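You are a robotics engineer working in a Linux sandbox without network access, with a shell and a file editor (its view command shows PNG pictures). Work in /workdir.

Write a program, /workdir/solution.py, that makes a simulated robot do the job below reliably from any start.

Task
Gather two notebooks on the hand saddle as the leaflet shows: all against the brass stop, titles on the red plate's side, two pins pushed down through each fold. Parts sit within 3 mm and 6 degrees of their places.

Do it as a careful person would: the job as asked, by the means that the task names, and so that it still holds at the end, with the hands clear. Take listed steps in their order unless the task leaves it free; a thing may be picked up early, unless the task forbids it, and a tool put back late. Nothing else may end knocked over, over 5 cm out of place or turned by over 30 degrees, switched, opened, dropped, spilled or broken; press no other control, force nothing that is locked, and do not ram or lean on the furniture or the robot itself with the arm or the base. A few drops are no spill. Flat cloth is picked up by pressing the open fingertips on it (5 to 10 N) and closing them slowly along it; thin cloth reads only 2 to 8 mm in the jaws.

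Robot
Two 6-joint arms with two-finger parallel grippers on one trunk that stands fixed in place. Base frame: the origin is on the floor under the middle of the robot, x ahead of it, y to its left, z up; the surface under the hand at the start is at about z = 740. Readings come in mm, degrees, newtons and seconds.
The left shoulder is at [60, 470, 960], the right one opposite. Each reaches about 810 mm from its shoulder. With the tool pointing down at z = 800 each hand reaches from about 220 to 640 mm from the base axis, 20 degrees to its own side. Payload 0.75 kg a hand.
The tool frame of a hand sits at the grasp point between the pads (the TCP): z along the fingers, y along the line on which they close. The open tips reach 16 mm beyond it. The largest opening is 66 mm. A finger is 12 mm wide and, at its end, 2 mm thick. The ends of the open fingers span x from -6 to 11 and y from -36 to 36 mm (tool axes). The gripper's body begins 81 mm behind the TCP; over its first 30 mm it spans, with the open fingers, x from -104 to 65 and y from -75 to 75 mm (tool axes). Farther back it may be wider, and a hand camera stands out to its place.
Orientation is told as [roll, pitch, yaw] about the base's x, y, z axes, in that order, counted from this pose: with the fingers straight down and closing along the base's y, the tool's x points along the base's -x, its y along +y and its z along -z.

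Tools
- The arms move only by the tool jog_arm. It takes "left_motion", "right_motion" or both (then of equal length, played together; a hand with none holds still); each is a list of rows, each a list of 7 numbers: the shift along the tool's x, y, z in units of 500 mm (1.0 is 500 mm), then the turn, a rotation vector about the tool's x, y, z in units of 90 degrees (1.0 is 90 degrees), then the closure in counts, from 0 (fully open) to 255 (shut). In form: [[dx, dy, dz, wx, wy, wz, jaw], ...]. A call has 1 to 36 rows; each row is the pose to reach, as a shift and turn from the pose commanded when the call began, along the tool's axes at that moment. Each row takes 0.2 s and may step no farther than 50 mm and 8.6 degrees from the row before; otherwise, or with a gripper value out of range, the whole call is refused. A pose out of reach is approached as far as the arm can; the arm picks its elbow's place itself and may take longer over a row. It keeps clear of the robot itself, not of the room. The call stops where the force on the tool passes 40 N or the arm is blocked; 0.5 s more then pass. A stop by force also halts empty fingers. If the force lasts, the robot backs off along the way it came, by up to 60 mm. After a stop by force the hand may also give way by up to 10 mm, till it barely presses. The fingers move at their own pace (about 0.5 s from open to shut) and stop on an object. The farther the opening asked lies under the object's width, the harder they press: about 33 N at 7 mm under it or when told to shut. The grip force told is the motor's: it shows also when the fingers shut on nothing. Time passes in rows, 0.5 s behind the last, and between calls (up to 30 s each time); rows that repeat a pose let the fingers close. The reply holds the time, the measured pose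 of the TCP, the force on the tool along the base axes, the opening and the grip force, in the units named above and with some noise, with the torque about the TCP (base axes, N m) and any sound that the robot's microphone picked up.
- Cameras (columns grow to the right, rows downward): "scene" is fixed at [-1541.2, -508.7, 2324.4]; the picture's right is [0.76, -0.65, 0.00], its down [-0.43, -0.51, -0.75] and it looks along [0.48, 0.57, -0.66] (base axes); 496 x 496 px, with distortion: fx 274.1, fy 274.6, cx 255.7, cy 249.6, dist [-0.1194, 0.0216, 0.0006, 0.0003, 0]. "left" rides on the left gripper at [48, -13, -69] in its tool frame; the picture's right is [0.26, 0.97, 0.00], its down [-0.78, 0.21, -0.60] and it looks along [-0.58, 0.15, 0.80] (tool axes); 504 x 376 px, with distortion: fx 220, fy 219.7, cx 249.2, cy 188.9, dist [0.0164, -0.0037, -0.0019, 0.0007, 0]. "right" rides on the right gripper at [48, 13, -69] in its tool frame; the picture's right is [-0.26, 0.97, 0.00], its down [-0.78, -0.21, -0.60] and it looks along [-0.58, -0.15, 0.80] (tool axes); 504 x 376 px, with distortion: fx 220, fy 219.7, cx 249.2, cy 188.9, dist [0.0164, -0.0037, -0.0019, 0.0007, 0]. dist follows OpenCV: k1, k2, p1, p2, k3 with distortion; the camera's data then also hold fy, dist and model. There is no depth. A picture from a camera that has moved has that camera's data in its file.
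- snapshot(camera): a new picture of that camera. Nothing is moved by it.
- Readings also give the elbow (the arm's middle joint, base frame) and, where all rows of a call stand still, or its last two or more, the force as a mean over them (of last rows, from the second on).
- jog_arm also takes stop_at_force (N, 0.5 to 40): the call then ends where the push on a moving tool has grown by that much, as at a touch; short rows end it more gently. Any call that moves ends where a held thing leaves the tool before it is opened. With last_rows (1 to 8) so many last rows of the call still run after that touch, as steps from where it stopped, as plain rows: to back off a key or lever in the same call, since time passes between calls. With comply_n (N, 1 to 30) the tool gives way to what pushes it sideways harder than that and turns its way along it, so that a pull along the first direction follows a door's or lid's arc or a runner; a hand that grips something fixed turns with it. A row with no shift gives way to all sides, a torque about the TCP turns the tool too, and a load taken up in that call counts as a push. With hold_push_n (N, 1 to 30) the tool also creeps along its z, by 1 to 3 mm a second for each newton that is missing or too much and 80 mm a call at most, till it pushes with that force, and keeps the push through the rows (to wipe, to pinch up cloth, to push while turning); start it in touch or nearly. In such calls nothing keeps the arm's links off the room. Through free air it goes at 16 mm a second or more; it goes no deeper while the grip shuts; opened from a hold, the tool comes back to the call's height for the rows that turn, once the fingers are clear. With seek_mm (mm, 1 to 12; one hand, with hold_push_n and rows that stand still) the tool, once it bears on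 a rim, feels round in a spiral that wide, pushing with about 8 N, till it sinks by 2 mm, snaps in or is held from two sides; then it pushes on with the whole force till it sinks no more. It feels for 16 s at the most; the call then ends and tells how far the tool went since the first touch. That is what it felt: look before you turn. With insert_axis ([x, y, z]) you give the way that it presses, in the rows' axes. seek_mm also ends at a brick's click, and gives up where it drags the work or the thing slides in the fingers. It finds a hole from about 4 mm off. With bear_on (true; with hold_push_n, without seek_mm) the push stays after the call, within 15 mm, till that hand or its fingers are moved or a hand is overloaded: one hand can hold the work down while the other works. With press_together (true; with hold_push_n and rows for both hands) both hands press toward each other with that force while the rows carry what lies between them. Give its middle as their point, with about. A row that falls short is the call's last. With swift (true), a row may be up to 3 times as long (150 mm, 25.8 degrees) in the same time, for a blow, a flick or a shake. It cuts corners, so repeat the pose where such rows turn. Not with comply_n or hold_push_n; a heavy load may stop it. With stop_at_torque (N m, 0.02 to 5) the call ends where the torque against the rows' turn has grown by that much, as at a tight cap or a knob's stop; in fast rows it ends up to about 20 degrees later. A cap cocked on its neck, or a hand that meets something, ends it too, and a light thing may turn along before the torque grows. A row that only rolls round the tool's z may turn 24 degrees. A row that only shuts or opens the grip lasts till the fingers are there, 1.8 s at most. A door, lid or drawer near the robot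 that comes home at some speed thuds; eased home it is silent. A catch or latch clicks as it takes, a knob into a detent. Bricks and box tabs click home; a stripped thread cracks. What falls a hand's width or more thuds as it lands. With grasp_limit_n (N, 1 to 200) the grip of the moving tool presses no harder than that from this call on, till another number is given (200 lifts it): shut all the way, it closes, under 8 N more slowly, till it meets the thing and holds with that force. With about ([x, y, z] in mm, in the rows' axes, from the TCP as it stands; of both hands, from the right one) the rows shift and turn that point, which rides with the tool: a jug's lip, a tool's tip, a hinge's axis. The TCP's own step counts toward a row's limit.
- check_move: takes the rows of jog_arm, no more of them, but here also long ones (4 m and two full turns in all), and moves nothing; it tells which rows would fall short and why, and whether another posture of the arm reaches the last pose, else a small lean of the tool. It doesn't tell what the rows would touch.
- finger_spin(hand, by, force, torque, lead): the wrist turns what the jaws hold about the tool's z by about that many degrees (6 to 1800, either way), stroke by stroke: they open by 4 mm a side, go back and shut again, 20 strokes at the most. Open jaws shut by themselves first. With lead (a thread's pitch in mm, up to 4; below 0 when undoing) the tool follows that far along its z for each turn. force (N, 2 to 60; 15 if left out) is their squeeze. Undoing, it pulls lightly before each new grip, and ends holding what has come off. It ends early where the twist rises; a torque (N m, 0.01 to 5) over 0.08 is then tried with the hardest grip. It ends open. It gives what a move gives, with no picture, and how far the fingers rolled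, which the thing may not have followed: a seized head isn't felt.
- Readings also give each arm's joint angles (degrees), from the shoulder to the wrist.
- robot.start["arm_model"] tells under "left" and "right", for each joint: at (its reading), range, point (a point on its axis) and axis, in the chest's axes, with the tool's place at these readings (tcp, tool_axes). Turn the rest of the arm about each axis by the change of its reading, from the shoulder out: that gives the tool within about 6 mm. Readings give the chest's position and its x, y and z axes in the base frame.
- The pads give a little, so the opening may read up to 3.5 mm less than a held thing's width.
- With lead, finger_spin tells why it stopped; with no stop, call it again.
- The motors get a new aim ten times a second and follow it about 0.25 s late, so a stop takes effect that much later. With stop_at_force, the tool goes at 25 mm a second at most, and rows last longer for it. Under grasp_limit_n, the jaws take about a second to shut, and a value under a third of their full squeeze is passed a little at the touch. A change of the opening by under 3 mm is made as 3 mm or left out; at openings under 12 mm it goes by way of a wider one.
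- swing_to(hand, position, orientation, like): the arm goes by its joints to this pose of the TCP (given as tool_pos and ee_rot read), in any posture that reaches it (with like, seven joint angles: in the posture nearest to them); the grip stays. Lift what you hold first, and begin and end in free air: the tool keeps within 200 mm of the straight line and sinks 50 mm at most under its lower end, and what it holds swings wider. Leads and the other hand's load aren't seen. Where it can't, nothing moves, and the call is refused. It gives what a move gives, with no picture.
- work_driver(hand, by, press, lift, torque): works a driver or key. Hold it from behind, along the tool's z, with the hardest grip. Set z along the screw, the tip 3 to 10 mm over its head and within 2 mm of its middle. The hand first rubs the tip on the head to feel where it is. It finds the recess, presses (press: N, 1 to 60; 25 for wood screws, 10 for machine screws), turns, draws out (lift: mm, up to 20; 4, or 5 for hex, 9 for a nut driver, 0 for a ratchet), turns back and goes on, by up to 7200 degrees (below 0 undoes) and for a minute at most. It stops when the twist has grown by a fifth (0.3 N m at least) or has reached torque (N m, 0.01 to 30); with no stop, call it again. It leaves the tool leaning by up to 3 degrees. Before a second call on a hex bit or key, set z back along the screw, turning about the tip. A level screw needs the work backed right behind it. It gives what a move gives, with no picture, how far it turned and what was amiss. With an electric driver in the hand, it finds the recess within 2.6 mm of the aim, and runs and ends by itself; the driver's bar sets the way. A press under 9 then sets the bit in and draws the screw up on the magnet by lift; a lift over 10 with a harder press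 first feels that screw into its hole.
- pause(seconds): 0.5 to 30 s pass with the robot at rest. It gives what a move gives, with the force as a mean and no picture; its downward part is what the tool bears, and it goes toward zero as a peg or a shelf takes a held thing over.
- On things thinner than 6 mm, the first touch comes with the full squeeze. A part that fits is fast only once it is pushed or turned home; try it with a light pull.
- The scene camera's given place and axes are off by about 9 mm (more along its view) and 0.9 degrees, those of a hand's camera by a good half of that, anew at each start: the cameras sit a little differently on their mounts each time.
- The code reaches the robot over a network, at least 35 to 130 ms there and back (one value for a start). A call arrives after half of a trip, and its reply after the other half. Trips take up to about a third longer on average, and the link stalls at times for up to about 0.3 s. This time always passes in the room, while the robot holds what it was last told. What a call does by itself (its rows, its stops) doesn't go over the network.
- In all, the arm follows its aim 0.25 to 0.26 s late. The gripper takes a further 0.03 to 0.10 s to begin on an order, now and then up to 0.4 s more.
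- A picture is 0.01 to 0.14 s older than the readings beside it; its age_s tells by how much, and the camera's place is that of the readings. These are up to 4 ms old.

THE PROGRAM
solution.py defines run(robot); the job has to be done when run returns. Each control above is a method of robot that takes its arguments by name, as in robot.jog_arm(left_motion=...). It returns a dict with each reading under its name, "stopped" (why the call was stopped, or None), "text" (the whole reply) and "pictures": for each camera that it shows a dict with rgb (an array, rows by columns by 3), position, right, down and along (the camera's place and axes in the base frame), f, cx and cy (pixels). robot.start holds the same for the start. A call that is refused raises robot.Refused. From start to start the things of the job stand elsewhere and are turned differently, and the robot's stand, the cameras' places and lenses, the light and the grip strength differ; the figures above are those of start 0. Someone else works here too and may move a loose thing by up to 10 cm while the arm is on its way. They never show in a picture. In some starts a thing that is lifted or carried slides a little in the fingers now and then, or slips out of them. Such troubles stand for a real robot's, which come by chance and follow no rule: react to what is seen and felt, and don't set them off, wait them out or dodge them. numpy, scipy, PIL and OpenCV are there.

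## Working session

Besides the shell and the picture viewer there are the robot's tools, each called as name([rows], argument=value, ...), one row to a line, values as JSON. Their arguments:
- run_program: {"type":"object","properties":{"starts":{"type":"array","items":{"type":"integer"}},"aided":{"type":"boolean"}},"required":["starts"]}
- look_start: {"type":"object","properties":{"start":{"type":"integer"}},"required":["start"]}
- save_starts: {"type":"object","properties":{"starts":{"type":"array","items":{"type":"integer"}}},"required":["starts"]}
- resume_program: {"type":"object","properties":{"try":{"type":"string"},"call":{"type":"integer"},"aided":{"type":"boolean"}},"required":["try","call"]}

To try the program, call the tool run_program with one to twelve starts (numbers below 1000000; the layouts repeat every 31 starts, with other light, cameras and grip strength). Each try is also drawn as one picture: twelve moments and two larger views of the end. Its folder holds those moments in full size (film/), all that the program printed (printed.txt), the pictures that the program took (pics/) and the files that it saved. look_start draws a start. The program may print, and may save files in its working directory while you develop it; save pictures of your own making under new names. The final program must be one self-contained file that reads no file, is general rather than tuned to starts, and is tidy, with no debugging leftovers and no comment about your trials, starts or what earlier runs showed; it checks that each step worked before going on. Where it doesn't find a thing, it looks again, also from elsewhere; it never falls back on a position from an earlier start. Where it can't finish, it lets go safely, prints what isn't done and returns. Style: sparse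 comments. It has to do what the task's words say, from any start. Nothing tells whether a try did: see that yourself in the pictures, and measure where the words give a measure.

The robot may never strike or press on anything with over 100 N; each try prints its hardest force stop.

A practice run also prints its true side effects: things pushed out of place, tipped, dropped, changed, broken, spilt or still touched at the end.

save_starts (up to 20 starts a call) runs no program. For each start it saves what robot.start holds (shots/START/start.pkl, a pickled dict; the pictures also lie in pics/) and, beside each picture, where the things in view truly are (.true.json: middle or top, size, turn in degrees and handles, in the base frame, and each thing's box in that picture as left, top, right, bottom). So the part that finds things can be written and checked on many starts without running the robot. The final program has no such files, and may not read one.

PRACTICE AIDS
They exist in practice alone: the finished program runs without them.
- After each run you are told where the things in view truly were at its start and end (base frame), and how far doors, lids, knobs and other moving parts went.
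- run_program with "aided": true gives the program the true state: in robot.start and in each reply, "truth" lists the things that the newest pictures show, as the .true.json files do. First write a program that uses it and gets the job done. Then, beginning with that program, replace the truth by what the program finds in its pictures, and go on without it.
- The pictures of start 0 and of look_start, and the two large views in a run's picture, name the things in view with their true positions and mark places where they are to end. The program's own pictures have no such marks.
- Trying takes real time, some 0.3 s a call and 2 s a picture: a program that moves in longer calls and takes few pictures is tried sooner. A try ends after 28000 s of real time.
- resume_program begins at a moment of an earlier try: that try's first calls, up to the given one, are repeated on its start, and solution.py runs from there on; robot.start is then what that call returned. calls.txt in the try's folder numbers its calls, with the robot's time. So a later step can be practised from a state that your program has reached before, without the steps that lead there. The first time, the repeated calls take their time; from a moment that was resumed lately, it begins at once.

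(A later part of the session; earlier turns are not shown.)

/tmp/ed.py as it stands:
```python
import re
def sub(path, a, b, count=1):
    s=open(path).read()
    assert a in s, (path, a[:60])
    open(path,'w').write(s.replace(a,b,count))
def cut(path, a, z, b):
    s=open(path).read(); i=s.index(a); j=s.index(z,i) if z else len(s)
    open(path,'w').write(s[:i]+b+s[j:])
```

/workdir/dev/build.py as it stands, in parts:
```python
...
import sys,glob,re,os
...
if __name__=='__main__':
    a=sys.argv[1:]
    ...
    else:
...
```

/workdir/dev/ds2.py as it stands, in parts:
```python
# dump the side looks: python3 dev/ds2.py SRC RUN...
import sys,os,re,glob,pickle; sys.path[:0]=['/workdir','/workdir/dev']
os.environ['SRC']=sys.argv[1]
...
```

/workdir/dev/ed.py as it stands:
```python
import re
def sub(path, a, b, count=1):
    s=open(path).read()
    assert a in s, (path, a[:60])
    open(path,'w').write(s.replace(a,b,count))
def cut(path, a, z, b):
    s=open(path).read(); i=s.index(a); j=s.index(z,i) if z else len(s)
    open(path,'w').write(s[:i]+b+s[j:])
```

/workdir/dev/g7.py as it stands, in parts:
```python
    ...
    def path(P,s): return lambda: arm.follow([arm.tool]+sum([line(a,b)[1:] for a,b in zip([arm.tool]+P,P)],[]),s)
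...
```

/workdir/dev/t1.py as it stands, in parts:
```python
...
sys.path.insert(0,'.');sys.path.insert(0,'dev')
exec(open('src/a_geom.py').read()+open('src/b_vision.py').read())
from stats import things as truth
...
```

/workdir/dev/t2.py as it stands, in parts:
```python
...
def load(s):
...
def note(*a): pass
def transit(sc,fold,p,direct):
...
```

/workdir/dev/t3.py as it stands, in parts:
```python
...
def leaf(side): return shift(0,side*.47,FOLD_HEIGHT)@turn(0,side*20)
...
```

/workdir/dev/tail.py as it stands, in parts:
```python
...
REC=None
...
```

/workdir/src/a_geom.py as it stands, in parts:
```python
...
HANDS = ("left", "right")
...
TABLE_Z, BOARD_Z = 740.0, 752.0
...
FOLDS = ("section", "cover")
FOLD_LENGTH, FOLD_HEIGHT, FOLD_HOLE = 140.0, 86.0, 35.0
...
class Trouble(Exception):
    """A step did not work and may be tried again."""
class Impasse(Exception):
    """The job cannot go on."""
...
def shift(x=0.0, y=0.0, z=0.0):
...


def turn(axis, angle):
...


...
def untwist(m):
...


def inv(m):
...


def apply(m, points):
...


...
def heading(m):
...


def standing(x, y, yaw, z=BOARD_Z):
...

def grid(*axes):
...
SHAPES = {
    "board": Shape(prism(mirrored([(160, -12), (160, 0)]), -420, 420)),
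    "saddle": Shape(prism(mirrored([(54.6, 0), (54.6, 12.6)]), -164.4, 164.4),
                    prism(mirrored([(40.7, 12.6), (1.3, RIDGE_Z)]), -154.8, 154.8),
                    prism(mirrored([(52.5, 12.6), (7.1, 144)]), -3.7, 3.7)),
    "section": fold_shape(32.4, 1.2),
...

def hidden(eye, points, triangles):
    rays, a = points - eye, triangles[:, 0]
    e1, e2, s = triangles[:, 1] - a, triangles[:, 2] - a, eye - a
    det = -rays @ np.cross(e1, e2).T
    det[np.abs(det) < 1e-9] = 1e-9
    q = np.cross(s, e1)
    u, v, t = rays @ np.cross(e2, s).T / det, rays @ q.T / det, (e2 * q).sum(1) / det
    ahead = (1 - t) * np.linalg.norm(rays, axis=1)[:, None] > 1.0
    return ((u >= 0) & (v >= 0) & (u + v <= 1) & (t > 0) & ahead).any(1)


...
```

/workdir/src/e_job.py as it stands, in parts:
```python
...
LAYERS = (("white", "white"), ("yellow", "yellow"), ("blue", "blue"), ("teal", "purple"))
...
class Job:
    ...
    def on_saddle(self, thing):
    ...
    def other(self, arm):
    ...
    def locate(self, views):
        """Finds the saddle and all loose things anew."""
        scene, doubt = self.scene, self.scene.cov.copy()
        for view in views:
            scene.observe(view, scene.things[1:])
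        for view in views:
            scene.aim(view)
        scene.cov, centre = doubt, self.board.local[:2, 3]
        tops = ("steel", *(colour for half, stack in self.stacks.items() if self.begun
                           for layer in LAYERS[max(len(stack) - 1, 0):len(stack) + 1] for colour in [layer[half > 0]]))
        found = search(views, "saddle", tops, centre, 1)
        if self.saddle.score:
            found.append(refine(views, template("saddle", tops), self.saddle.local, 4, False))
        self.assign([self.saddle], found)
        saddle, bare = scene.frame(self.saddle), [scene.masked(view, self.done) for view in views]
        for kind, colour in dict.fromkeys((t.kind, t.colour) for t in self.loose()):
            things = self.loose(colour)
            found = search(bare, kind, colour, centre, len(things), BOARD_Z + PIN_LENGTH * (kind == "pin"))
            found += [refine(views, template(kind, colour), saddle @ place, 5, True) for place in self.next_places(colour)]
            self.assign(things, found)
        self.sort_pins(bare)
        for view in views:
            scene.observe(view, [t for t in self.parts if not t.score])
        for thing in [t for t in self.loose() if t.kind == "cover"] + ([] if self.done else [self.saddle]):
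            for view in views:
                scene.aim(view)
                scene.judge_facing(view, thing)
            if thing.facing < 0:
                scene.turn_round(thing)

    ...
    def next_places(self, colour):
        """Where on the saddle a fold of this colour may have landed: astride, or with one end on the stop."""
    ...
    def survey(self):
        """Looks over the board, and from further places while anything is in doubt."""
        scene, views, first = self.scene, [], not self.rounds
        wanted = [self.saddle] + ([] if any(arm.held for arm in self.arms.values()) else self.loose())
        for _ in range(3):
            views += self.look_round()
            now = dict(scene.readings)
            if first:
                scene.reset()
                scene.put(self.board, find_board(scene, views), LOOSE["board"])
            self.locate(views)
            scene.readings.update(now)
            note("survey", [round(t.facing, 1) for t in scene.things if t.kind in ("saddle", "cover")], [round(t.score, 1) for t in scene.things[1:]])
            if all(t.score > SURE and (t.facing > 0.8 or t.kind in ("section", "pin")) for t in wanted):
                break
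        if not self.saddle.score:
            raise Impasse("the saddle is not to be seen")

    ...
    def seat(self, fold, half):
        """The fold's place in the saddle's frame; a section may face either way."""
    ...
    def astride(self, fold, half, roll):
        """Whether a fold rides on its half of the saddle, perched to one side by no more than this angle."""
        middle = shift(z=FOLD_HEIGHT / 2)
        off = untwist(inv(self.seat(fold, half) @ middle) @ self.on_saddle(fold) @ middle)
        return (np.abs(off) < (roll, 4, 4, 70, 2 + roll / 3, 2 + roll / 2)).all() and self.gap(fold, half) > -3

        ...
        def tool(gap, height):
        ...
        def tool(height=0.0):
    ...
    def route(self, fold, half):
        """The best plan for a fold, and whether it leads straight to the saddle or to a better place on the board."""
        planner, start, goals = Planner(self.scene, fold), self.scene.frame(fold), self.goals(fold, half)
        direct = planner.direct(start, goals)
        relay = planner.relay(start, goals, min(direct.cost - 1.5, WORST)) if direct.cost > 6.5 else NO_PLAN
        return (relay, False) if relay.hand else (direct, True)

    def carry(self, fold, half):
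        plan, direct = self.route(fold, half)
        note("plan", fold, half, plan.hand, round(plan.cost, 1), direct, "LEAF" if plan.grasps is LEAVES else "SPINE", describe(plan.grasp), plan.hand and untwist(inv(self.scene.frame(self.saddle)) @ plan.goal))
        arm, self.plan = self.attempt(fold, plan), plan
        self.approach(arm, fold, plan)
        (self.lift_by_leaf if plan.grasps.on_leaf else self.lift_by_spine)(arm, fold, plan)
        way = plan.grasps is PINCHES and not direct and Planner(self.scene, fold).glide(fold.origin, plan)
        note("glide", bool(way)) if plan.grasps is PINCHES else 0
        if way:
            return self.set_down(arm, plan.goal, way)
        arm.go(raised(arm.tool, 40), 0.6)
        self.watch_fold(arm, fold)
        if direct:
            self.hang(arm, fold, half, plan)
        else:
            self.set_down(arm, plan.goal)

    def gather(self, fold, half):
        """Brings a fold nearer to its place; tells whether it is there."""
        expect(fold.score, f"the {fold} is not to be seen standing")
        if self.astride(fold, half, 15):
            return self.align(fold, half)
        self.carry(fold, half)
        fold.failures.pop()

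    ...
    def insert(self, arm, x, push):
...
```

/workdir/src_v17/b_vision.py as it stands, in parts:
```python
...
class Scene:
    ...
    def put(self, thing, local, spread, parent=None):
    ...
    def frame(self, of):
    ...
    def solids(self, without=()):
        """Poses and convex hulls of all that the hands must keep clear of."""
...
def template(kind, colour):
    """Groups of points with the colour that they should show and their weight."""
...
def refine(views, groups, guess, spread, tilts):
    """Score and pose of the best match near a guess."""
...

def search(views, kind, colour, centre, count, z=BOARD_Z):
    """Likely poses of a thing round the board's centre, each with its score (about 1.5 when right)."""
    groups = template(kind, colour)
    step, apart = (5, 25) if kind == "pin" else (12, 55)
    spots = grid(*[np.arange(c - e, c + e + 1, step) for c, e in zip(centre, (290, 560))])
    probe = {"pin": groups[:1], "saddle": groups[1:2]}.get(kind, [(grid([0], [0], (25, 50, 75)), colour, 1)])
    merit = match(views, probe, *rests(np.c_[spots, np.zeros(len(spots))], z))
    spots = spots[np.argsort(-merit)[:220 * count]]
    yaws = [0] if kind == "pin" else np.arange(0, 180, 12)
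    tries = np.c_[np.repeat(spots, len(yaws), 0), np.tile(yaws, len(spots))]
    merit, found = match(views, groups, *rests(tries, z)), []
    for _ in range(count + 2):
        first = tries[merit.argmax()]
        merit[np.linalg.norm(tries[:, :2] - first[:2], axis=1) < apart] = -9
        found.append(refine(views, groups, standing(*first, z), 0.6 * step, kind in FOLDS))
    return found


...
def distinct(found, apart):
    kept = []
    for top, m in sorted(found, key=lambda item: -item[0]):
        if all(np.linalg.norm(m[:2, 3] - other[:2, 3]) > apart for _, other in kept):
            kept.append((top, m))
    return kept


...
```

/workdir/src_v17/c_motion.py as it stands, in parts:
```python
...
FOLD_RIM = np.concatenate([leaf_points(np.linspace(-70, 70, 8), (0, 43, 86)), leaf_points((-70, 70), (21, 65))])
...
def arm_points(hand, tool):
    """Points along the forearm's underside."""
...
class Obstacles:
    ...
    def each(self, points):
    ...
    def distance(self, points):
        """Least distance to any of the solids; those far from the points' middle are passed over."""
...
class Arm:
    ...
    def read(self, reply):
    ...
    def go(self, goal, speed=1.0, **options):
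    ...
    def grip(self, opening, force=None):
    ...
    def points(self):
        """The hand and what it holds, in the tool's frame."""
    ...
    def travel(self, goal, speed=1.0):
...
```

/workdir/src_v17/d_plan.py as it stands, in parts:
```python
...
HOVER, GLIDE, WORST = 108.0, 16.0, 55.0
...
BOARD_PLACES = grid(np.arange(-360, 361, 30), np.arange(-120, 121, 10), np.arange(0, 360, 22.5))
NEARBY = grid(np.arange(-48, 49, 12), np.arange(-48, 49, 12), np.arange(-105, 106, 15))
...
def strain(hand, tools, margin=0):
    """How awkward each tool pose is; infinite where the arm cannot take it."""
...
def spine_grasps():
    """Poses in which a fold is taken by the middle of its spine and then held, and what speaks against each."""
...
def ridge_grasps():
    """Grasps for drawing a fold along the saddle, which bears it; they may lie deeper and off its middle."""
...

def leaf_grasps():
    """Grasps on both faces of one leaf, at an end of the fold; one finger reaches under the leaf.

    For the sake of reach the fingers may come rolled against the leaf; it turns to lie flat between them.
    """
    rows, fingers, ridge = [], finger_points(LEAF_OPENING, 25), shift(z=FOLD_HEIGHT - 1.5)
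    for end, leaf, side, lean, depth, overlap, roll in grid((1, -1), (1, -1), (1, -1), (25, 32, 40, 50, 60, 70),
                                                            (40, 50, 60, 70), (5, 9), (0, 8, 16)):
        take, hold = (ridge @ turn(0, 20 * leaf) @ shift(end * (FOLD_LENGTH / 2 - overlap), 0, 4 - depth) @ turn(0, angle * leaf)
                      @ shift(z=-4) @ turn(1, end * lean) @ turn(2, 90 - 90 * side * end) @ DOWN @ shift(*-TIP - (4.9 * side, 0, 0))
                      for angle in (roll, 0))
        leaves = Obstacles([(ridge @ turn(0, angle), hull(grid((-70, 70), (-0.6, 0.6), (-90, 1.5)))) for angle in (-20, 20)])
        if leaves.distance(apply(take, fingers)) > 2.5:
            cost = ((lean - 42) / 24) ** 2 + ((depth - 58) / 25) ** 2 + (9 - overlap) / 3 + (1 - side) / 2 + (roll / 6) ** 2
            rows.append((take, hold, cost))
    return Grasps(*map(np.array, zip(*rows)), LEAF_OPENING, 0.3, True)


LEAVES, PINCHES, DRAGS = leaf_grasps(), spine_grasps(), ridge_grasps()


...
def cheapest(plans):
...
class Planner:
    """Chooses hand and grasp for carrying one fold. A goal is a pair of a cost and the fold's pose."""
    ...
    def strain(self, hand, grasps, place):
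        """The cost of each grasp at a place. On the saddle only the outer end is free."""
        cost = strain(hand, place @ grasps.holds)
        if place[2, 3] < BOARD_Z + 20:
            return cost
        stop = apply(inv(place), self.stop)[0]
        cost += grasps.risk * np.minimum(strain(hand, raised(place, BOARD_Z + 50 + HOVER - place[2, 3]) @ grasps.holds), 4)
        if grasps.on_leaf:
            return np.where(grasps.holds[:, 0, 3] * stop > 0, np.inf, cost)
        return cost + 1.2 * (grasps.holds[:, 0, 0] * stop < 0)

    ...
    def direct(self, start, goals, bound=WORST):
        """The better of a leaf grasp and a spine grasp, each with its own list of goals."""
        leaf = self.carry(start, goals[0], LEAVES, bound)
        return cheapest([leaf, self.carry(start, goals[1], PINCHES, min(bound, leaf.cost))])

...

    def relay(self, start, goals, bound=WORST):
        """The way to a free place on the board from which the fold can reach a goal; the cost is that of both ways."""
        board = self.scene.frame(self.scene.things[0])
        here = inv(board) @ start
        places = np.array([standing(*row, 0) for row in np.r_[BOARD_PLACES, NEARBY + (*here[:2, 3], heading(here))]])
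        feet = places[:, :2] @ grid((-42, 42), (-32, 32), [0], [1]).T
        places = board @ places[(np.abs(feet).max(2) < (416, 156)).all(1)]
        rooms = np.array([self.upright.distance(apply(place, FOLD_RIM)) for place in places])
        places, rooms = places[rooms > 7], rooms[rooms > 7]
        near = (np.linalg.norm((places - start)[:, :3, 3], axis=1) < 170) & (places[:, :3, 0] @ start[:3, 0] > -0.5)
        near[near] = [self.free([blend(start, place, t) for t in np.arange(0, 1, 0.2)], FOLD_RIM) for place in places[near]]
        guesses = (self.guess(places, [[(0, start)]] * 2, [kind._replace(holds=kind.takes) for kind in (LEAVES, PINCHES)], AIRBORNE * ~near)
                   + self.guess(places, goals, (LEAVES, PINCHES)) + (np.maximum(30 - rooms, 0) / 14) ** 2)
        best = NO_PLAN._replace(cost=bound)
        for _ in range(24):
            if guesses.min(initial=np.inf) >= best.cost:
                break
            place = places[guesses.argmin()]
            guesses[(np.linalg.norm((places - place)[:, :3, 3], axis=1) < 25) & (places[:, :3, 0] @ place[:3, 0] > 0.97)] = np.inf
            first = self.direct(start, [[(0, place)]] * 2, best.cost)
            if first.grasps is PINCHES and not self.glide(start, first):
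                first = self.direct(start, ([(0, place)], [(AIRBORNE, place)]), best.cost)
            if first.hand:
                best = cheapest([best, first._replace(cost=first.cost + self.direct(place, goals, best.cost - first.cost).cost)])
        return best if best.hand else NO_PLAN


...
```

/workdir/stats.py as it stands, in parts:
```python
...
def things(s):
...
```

```bash
cd /workdir && cat > /tmp/ed3.py <<'EOF'
import sys; sys.path.insert(0,'/workdir/dev')
from ed import *
A,B,D,E=[f'/workdir/src/{n}.py' for n in('a_geom','b_vision','d_plan','e_job')]
sub(A,'''def hidden(eye, points, triangles):''','''def middle(m):
    return apply(m, (0, 0, FOLD_HEIGHT / 2))


def resting(m):
    """The pose of a fold that is turned like this and rests on the ground at the origin."""
    return shift(*-middle(m)[:2], -apply(m, SHAPES["section"].edges.reshape(-1, 3))[:, 2].min()) @ m


def tipped(m):
    return m[2, 2] < 0.7


ON_SIDE, ON_END = resting(turn(0, 110)), resting(turn(1, 90))


def hidden(eye, points, triangles):''')
sub(B,'''def search(views, kind, colour, centre, count, z=BOARD_Z):
    """Likely poses of a thing round the board's centre, each with its score (about 1.5 when right)."""
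    groups = template(kind, colour)
''','''def search(views, kind, colour, centre, count, z=BOARD_Z, rest=np.eye(4)):
    """Likely poses of a thing round the board's centre, each with its score (about 1.5 when right)."""
    groups = [(apply(rest, points), shown, weight) for points, shown, weight in template(kind, colour)]
''')
sub(B,'''.get(kind, [(grid([0], [0], (25, 50, 75)), colour, 1)])''','''.get(kind, [(np.outer((0.58, 1.16, 1.74), middle(rest)), colour, 1)])''')
sub(B,'''np.arange(0, 180, 12)
''','''np.arange(0, 360 if tipped(rest) else 180, 12)
''')
sub(B,'''        found.append(refine(views, groups, standing(*first, z), 0.6 * step, kind in FOLDS))
''','''        top, m = refine(views, groups, standing(*first, z), 0.6 * step, kind in FOLDS)
        found.append((top, m @ rest))
''')
sub(B,'''np.linalg.norm(m[:2, 3] - other[:2, 3]) > apart''','''np.linalg.norm((middle(m) - middle(other))[:2]) > apart''')

sub(D,'''def leaf_grasps():''','''def leaf_grasps(leans, depths, overlaps, rolls, best):''')
sub(D,'''    for end, leaf, side, lean, depth, overlap, roll in grid((1, -1), (1, -1), (1, -1), (25, 32, 40, 50, 60, 70),
                                                            (40, 50, 60, 70), (5, 9), (0, 8, 16)):''','''    for end, leaf, side, lean, depth, overlap, roll in grid((1, -1), (1, -1), (1, -1), leans, depths, overlaps, rolls):''')
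sub(D,'''            cost = ((lean - 42) / 24) ** 2 + ((depth - 58) / 25) ** 2 + (9 - overlap) / 3 + (1 - side) / 2 + (roll / 6) ** 2
''','''            cost = ((np.subtract((lean, depth, roll), best) / (24, 25, 6)) ** 2).sum() + (overlaps[-1] - overlap) / 3 + (1 - side) / 2
''')
sub(D,'''LEAVES, PINCHES, DRAGS = leaf_grasps(), spine_grasps(), ridge_grasps()
''','''PINCHES, DRAGS = spine_grasps(), ridge_grasps()
LEAVES = leaf_grasps((25, 32, 40, 50, 60, 70), (40, 50, 60, 70), (5, 9), (0, 8, 16), (42, 58, 0))
CORNERS = leaf_grasps(np.arange(80, 161, 10), (65, 78), [11], (-16, -8, 0, 8, 16), (120, 75, 0))  # for a tipped fold
''')
sub(D,'''        if place[2, 3] < BOARD_Z + 20:
            return cost
''','''        if tipped(place):
            return np.where(grasps.on_leaf, cost, np.inf)
        if place[2, 3] < BOARD_Z + 20:
            return cost
''')
sub(D,'''        return cheapest([leaf, self.carry(start, goals[1], PINCHES, min(bound, leaf.cost))])''','''        return leaf if tipped(start) else cheapest([leaf, self.carry(start, goals[1], PINCHES, min(bound, leaf.cost))])''')
sub(D,'''    def relay(self, start, goals, bound=WORST):
        """The way to a free place on the board from which the fold can reach a goal; the cost is that of both ways."""
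        board = self.scene.frame(self.scene.things[0])
        here = inv(board) @ start
        places = np.array([standing(*row, 0) for row in np.r_[BOARD_PLACES, NEARBY + (*here[:2, 3], heading(here))]])
        feet = places[:, :2] @ grid((-42, 42), (-32, 32), [0], [1]).T
        places = board @ places[(np.abs(feet).max(2) < (416, 156)).all(1)]
        rooms = np.array([self.upright.distance(apply(place, FOLD_RIM)) for place in places])
        places, rooms = places[rooms > 7], rooms[rooms > 7]
''','''    def vacancies(self, rows, rest=np.eye(4)):
        """The free ones among places on the board, and the room round each."""
        places = np.array([standing(*row, 0) for row in rows])
        feet = places[:, :2] @ grid((-42, 42), (-32, 32), [0], [1]).T
        places = self.scene.frame(self.scene.things[0]) @ places[(np.abs(feet).max(2) < (416, 156)).all(1)] @ rest
        rooms = np.array([self.upright.distance(apply(place, FOLD_RIM)) for place in places])
        return places[rooms > 7], rooms[rooms > 7]

    def upend(self, start):
        """The way to set a tipped fold on an end, so turned that the usual leaf grasp can take it from there."""
        goals = []
        for place, room in zip(*self.vacancies(grid(np.arange(-360, 361, 60), (-100, -35, 35, 100), np.arange(0, 360, 30)), ON_END)):
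            cost = min((LEAVES.costs + strain(hand, place @ LEAVES.takes, 10)).min() for hand in HANDS) + (max(60 - room, 0) / 20) ** 2
            goals += [(cost, place @ turn(2, flip)) for flip in (0, 180) if cost < 10]
        return self.carry(start, goals, CORNERS, WORST)

    def relay(self, start, goals, bound=WORST):
        """The way to a free place on the board from which the fold can reach a goal; the cost is that of both ways."""
        here = inv(self.scene.frame(self.scene.things[0])) @ start
        places, rooms = self.vacancies(np.r_[BOARD_PLACES, NEARBY + (*here[:2, 3], heading(here))])
''')
sub(E,'''        return (relay, False) if relay.hand else (direct, True)
''','''        if tipped(start) and min(direct.cost, relay.cost) > 20:
            relay = cheapest([relay, planner.upend(start)])
        return (relay, False) if relay.cost < direct.cost else (direct, True)
''')
sub(E,'''            found += [refine(views, template(kind, colour), saddle @ place, 5, True) for place in self.next_places(colour)]
''','''            found += [refine(views, template(kind, colour), saddle @ place, 5, True) for place in self.next_places(colour)]
            for rest in (ON_SIDE, ON_END) if self.begun and kind in FOLDS else ():
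                found += search(bare, kind, colour, centre, 1, rest=rest)
            note("found", colour, [(round(top, 2), round(m[2, 2], 1), round(m[2, 0], 1), middle(m).round()) for top, m in sorted(found, key=lambda f: -f[0])[:4]]) if kind in FOLDS and self.begun else 0
''')
sub(E,'is not to be seen standing','is not to be seen')
sub(E,'''        middle = shift(z=FOLD_HEIGHT / 2)
        off = untwist(inv(self.seat(fold, half) @ middle) @ self.on_saddle(fold) @ middle)''','''        centre = shift(z=FOLD_HEIGHT / 2)
        off = untwist(inv(self.seat(fold, half) @ centre) @ self.on_saddle(fold) @ centre)''')
EOF
python3 /tmp/ed3.py && grep -n "middle" src/*.py | grep -v '"""' | cut -c1-120 | head -40; sed -n '/^def resume/,$p' dev/tail.py; head -30 dev/t2.py
```

```text
src/a_geom.py:262:def middle(m):
src/a_geom.py:268:    return shift(*-middle(m)[:2], -apply(m, SHAPES["section"].edges.reshape(-1, 3))[:, 2].min()) @ m
src/b_vision.py:609:    probe = {"pin": groups[:1], "saddle": groups[1:2]}.get(kind, [(np.outer((0.58, 1.16, 1.74), midd
src/b_vision.py:663:        if all(np.linalg.norm((middle(m) - middle(other))[:2]) > apart for _, other in kept):
src/c_motion.py:45:        middle = points.mean(0)
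src/c_motion.py:46:        rough = self.each(middle[None])[0]
src/c_motion.py:47:        near = np.flatnonzero(rough < rough.min() + np.linalg.norm(points - middle, axis=1).max())
src/c_motion.py:224:        middle, band = self.friction(self.q)
src/c_motion.py:225:        lead = np.clip((self.command - self.q + middle) / band, -1, 1) * (np.ptp(track, axis=0) > 0.
src/c_motion.py:230:            middle, band = self.friction(q)
src/c_motion.py:231:            commands.append(q - middle + band * lead)
src/c_motion.py:249:        middle, band = self.friction(target)
src/c_motion.py:250:        done = self.play([target - middle + (band + urge) * np.sign(change)] * 3 + [target - middle]
src/c_motion.py:289:        middle, band = self.friction(self.q)
src/c_motion.py:290:        command = self.q - middle
src/d_plan.py:264:    The target shows dip degrees above the picture's middle, and span runs across the picture.
src/e_job.py:138:            note("found", colour, [(round(top, 2), round(m[2, 2], 1), round(m[2, 0], 1), middle(m).roun
def resume(robot):
    log,n=RESUME; old=pickle.load(open(log,'rb')); s=old['states'][n] if 'states' in old else pickle.load(open(log+'.states','rb'))[n]
    REC.start=_unpack(old['start']); REC.log=old['log'][:n]; REC.truth=[]
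    init=Job.__init__
    def i2(job,r): init(job,r); set_state(job,s)
    Job.__init__=i2
    def work(job):
        if hasattr(job,'assemble'): return job.assemble()
        while job.holes: job.persist(job.fasten)
    Job.work=work
_run=run
def run(robot):
    global REC
    REC=Recorder(robot,*((pickle.load(open(REPLAY[0],'rb')),REPLAY[1]) if REPLAY else ()))
    t0=time.process_time()
    if RESUME: resume(robot)
    try: _run(REC)
    except EndOfLog: pass
    except Exception as e:
        note(traceback.format_exc()); print('EXC',len(REC.log),repr(e))
    finally:
        if robot and 'truth' in robot.start: REC.old=[]; REC.snapshot(camera='scene'); print(verdict(REC.truth))
        note('cpu',round(time.process_time()-t0))
        if robot: pickle.dump(dict(start=_pack(REC.start),log=REC.log,states=STATES),open('log.pkl','wb'))
def truerr(job,pin):
    sc=job.scene; t,s=true_thing(pin,sc),true_thing(job.saddle,sc)
    if not(t and s): return ''
    S=sc.frame(job.saddle); yaw=s['yaw']+180*(np.cos(np.radians(s['yaw']-heading(S)))<0); m=inv(S)@sc.frame(pin)
    return f"err{apply(m,(0,0,-30))-apply(inv(standing(*s['centre'][:2],yaw)),t['centre'])} tilt{np.degrees(np.arccos(m[2,2])):.0f}/{t['tilt']}"
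# planner on true layouts
import sys,time; sys.path[:0]=['.','dev']
import build; exec(build.dev())
from stats import things as truth
def load(s):
    sc=Scene(STOCK); th=list(truth(s))
    for t in sc.things:
        x=[x for x in th if x['name'].endswith(t.kind) and (t.kind in('board','saddle') or t.colour in x['name'])]
        if not x: continue
        x=x[0]; th.remove(x)
        t.local=standing(*x['centre'][:2],x['yaw'],812 if t.kind=='pin' else 752)
        if t.kind=='pin': t.block=t.local
        if t.kind in FOLDS and x['tilt']>5:
            B=sc.things[0].local; c=shift(*x['centre'])@turn(2,x['yaw']); foot=grid((-70,70),(-32,32),[0])
            def err(m):
                p=apply(m,foot); on=(np.abs(apply(inv(B),p)[:,:2])<(420,160)).all(1); return np.abs(p[:,2]-np.where(on,752,740)).sum()
            t.local=min([c@turn(2,a)@turn(0,x['tilt'])@turn(2,-a)@shift(z=-43) for a in range(0,360,10)],key=err)
    job=Job.__new__(Job); job.scene=sc; job.saddle=sc.things[1]; job.stacks={-1:[],1:[]}
    return sc,job
def note(*a): pass
def transit(sc,fold,p,direct):
    if not direct and p.grasps is PINCHES and Planner(sc,fold).glide(sc.frame(fold),p): return 'g'
    start=raised(sc.frame(fold)@p.grasp,48); goal=raised(p.tool,752+47+HOVER-p.goal[2,3] if direct else 30)
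    pts=np.concatenate([BODY,finger_points(2),apply(inv(p.goal)@p.tool,[(0,0,0)])*0,apply(inv(p.tool)@p.goal,FOLD_RIM)])
    other=HANDS[p.hand=='left']; ob=Obstacles(sc.solids([fold])+arm_solids(other,parking(other)))
    path=np.array(passage(p.hand,start,goal,pts,ob)); F=path@inv(p.tool)@p.goal
    tilt=np.degrees(np.arccos(min(F[:,2,2].min(),1))); h=F[:,2,3].max()-752; room=min(ob.distance(apply(m,pts)) for m in path)
    return (f"[t{tilt:.0f}]" if tilt>12 else '')+(f"[h{h:.0f}]" if h>190 else '')+(f"[r{room:.0f}]" if room<4 else '')+(f"[n{len(path)}]" if len(path)>75 else '')
if __name__=='__main__':
  for s in map(int,sys.argv[1:]) if sys.argv[1:] else range(31):
```

```bash
cd /workdir && sed -i 's/def middle(m)/def fold_middle(m)/; s/\*-middle(m)/*-fold_middle(m)/' src/a_geom.py && sed -i 's/middle(rest)/fold_middle(rest)/; s/(middle(m) - middle(other))/(fold_middle(m) - fold_middle(other))/' src/b_vision.py && sed -i 's/, middle(m).round()/, fold_middle(m).round()/' src/e_job.py && cat > dev/t11.py <<'EOF'
import sys; sys.path[:0]=['.','dev']
src=open('dev/t2.py').read().split("if __name__")[0]; exec(src)
print(len(LEAVES.costs),len(CORNERS.costs))
for s in map(int,sys.argv[1:]):
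    rng=np.random.default_rng(s)
    for rest in (ON_SIDE,ON_END):
        sc,job=load(s); f=[t for t in sc.things if t.colour=='purple'][0]
        for t in sc.things:
            if t.colour in('white','yellow'): t.local=shift(x=-3000)
        P,_=Planner(sc,f).vacancies(np.c_[rng.uniform(-380,380,60),rng.uniform(-130,130,60),rng.uniform(0,360,60)],rest)
        f.local=P[0]@turn(2,180*rng.integers(2)); c=fold_middle(f.local); o=f"{s} {'side' if rest is ON_SIDE else 'end '} {c[:2].round()} spine{np.degrees(np.arctan2(f.local[1,2],f.local[0,2])):.0f}"
        for _ in range(4):
            t0=time.process_time(); p,d=job.route(f,1)
            if not p.hand: o+=' FAIL'; break
            o+=f" | {p.hand[0]}{p.cost:.0f}{'C' if p.grasps is CORNERS else 'L' if p.grasps is LEAVES else 'P'}{'!' if d else 'e' if tipped(p.goal) else 's'} {time.process_time()-t0:.0f}s"+transit(sc,f,p,d).replace('[t90]','')
            if d: break
            f.local=p.goal
        print(o,flush=True)
EOF
export OMP_NUM_THREADS=1 OPENBLAS_NUM_THREADS=1; (timeout 400 python3 dev/t11.py 0 1 2 3 4 5 6 7 > /tmp/o1 2>&1 &  timeout 400 python3 dev/t11.py 8 9 10 11 12 13 14 15 > /tmp/o2 2>&1; wait); cat /tmp/o1 /tmp/o2
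```

```text
544 432
0 side [339.0 360.0] spine169 | l2Ce 3s[t110][h199] | l5Ls 4s[h210][n102] | r3L! 0s
0 end  [543.0 390.0] spine172 | l6Ls 5s[h231][n81] | r3L! 0s
1 side [ 497.0 -345.0] spine-49 | r3Ce 6s[t110] | r7Ls 12s | l6L! 0s
1 end  [334.0 217.0] spine111 | l4L! 0s[h194]
2 side [321.0 336.0] spine173 | l4Ce 4s[t110] | l4Ls 5s[h233] | r2L! 0s
2 end  [ 523.0 -301.0] spine89 | r3L! 0s[h215]
3 side [ 503.0 -271.0] spine86 | r7Ce 4s[t110][h219] | r3L! 0s
3 end  [376.0 221.0] spine-9 | l5Ls 4s[h210] | r4L! 0s[n87]
4 side [ 498.0 -331.0] spine104 | r2Ce 3s[t110] | r9Ls 7s | r6L! 0s
4 end  [ 402.0 -359.0] spine98 | r3L! 0s[h235]
5 side [ 544.0 -182.0] spine131 | r1Ce 6s[t110] | r5Ls 13s | l4L! 0s
5 end  [ 465.0 -228.0] spine46 | r9Ls 12s | l5L! 0s
6 side [ 521.0 -192.0] spine-108 | r4Ce 4s[t118][h222] | r4Ls 5s | r3L! 0s
6 end  [ 453.0 -103.0] spine59 | l9Ls 4s | r3L! 0s
7 side [ 475.0 -278.0] spine44 | r2Ce 5s[t110] | r3L! 0s[h235]
7 end  [ 378.0 -202.0] spine-26 | r3L! 0s
544 432
8 side [ 475.0 -177.0] spine-120 | l9Ce 5s[t118][h222] | r3L! 0s
8 end  [ 512.0 -189.0] spine125 | r2L! 0s[h195]
9 side [ 512.0 -301.0] spine-1 | r1Ce 5s[t110] | r3L! 0s[h195]
9 end  [ 550.0 -384.0] spine-98 | r4Ls 6s | r3L! 0s
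10 side [ 530.0 -247.0] spine171 | r3Ce 4s[t118] | r3L! 0s
10 end  [ 446.0 -127.0] spine89 | r3L! 0s[h195]
11 side [ 544.0 -299.0] spine-68 FAIL
11 end  [ 371.0 -146.0] spine-163 | r5Ls 7s | l4L! 0s[n82]
12 side [ 457.0 -280.0] spine157 | r2Ce 5s[t110][h219] | r3Ls 9s | r3L! 0s
12 end  [334.0 144.0] spine-78 | r3L! 0s[h195]
13 side [ 416.0 -261.0] spine-116 | r1Ce 5s[t110] | r5Ls 9s | l4L! 0s
13 end  [ 400.0 -231.0] spine-43 | r6Ls 11s | l4L! 0s
14 side [ 545.0 -145.0] spine121 | r7Ce 5s[t118] | l9Ls 8s | r5L! 0s
14 end  [ 621.0 -111.0] spine171 | r7Ls 4s | r6L! 0s
15 side [ 317.0 -143.0] spine7 FAIL
15 end  [ 346.0 -196.0] spine-163 | r3L! 0s
```

```bash
cd /workdir && cat > dev/drop.py <<'EOF'

# ---- practice fixture: lets the first folds fall on their way, to rehearse standing them up again
_hang,_stack,_work=Job.hang,Job.stack,Job.work
def hang(job,arm,fold,half,plan):
    if getattr(job,'dropped',None) is None: job.dropped=[]
    if fold.colour+str(half) in job.dropped or not plan.grasps.on_leaf: return _hang(job,arm,fold,half,plan)
    job.dropped.append(fold.colour+str(half)); sc=job.scene; rng=np.random.default_rng(job.seed+len(job.dropped))
    ob=Obstacles(sc.solids([fold])); F=sc.frame(fold); c=fold_middle(F); best=None
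    for _ in range(400):
        a=rng.uniform(0,360); p=c+(fold_middle(plan.goal)-c)*(1,1,0)*rng.uniform(0,.45)+(0,0,rng.uniform(20,70))
        m=shift(*p)@turn(2,a)@turn(0,rng.uniform(55,85))@turn(2,-a)@shift(*-c)@arm.tool
        if strain(arm.hand,m[None])[0]<3 and ob.distance(np.r_[apply(m,arm.points()),arm_points(arm.hand,m)])>15: best=m; break
    if best is not None: arm.travel(best)
    arm.grip(30); arm.jaw=255; arm.width=np.inf
    arm.held=None; arm.jaw=140; sc.put(fold,sc.frame(fold),np.zeros(6))
    arm.go(arm.tool@shift(z=-30),.6)
    note('DROP',fold); raise Trouble(f'the {fold} was let fall')
def stack(job,fold,half):
    _stack(job,fold,half); note('STACKED',fold)
    if len(job.done)>=4: raise Impasse('the test is over')
def work(job):
    global LAYERS
    job.seed=int(abs(job.robot.start['left_tool_pos'][0]*1000+job.robot.start['right_tool_pos'][1]*10+np.asarray(job.robot.start['pictures']['left']['rgb']).sum()))
    if job.seed%2: LAYERS=(LAYERS[3],LAYERS[2],LAYERS[1],LAYERS[0])
    _work(job)
def align(job,fold,half): return True
Job.hang,Job.stack,Job.work=hang,stack,work
_locate=Job.locate
def locate(job,views):
    _locate(job,views)
    if job.begun:
        T={}
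        for e in REC.log[-20:]:
            t=e[2].get('truth') if isinstance(e[2],dict) else None
            for x in (t['things'] if isinstance(t,dict) else t or []): T[x['name']+str(np.round(np.array(x['centre'])/9))]=x
        for x in T.values():
            if 'folded' in x['name'] and x['tilt']>20:
                f=min([t for t in job.parts if t.colour in x['name']],key=lambda t:np.linalg.norm(fold_middle(job.scene.frame(t))-x['centre'])); m=job.scene.frame(f)
                note('TIPPED',f.colour,x['centre'],x['yaw'],x['tilt'],'est',fold_middle(m).round(),round(np.degrees(np.arccos(m[2,2]))),round(f.score,2),round(f.facing,1))
Job.locate=locate
EOF
sed -i 's/"LEAF" if plan.grasps is LEAVES else "SPINE"/"LEAF" if plan.grasps is LEAVES else "CORNER" if plan.grasps is CORNERS else "SPINE"/' src/e_job.py && python3 dev/build.py dev/drop.py
```

```text
(no output)
```

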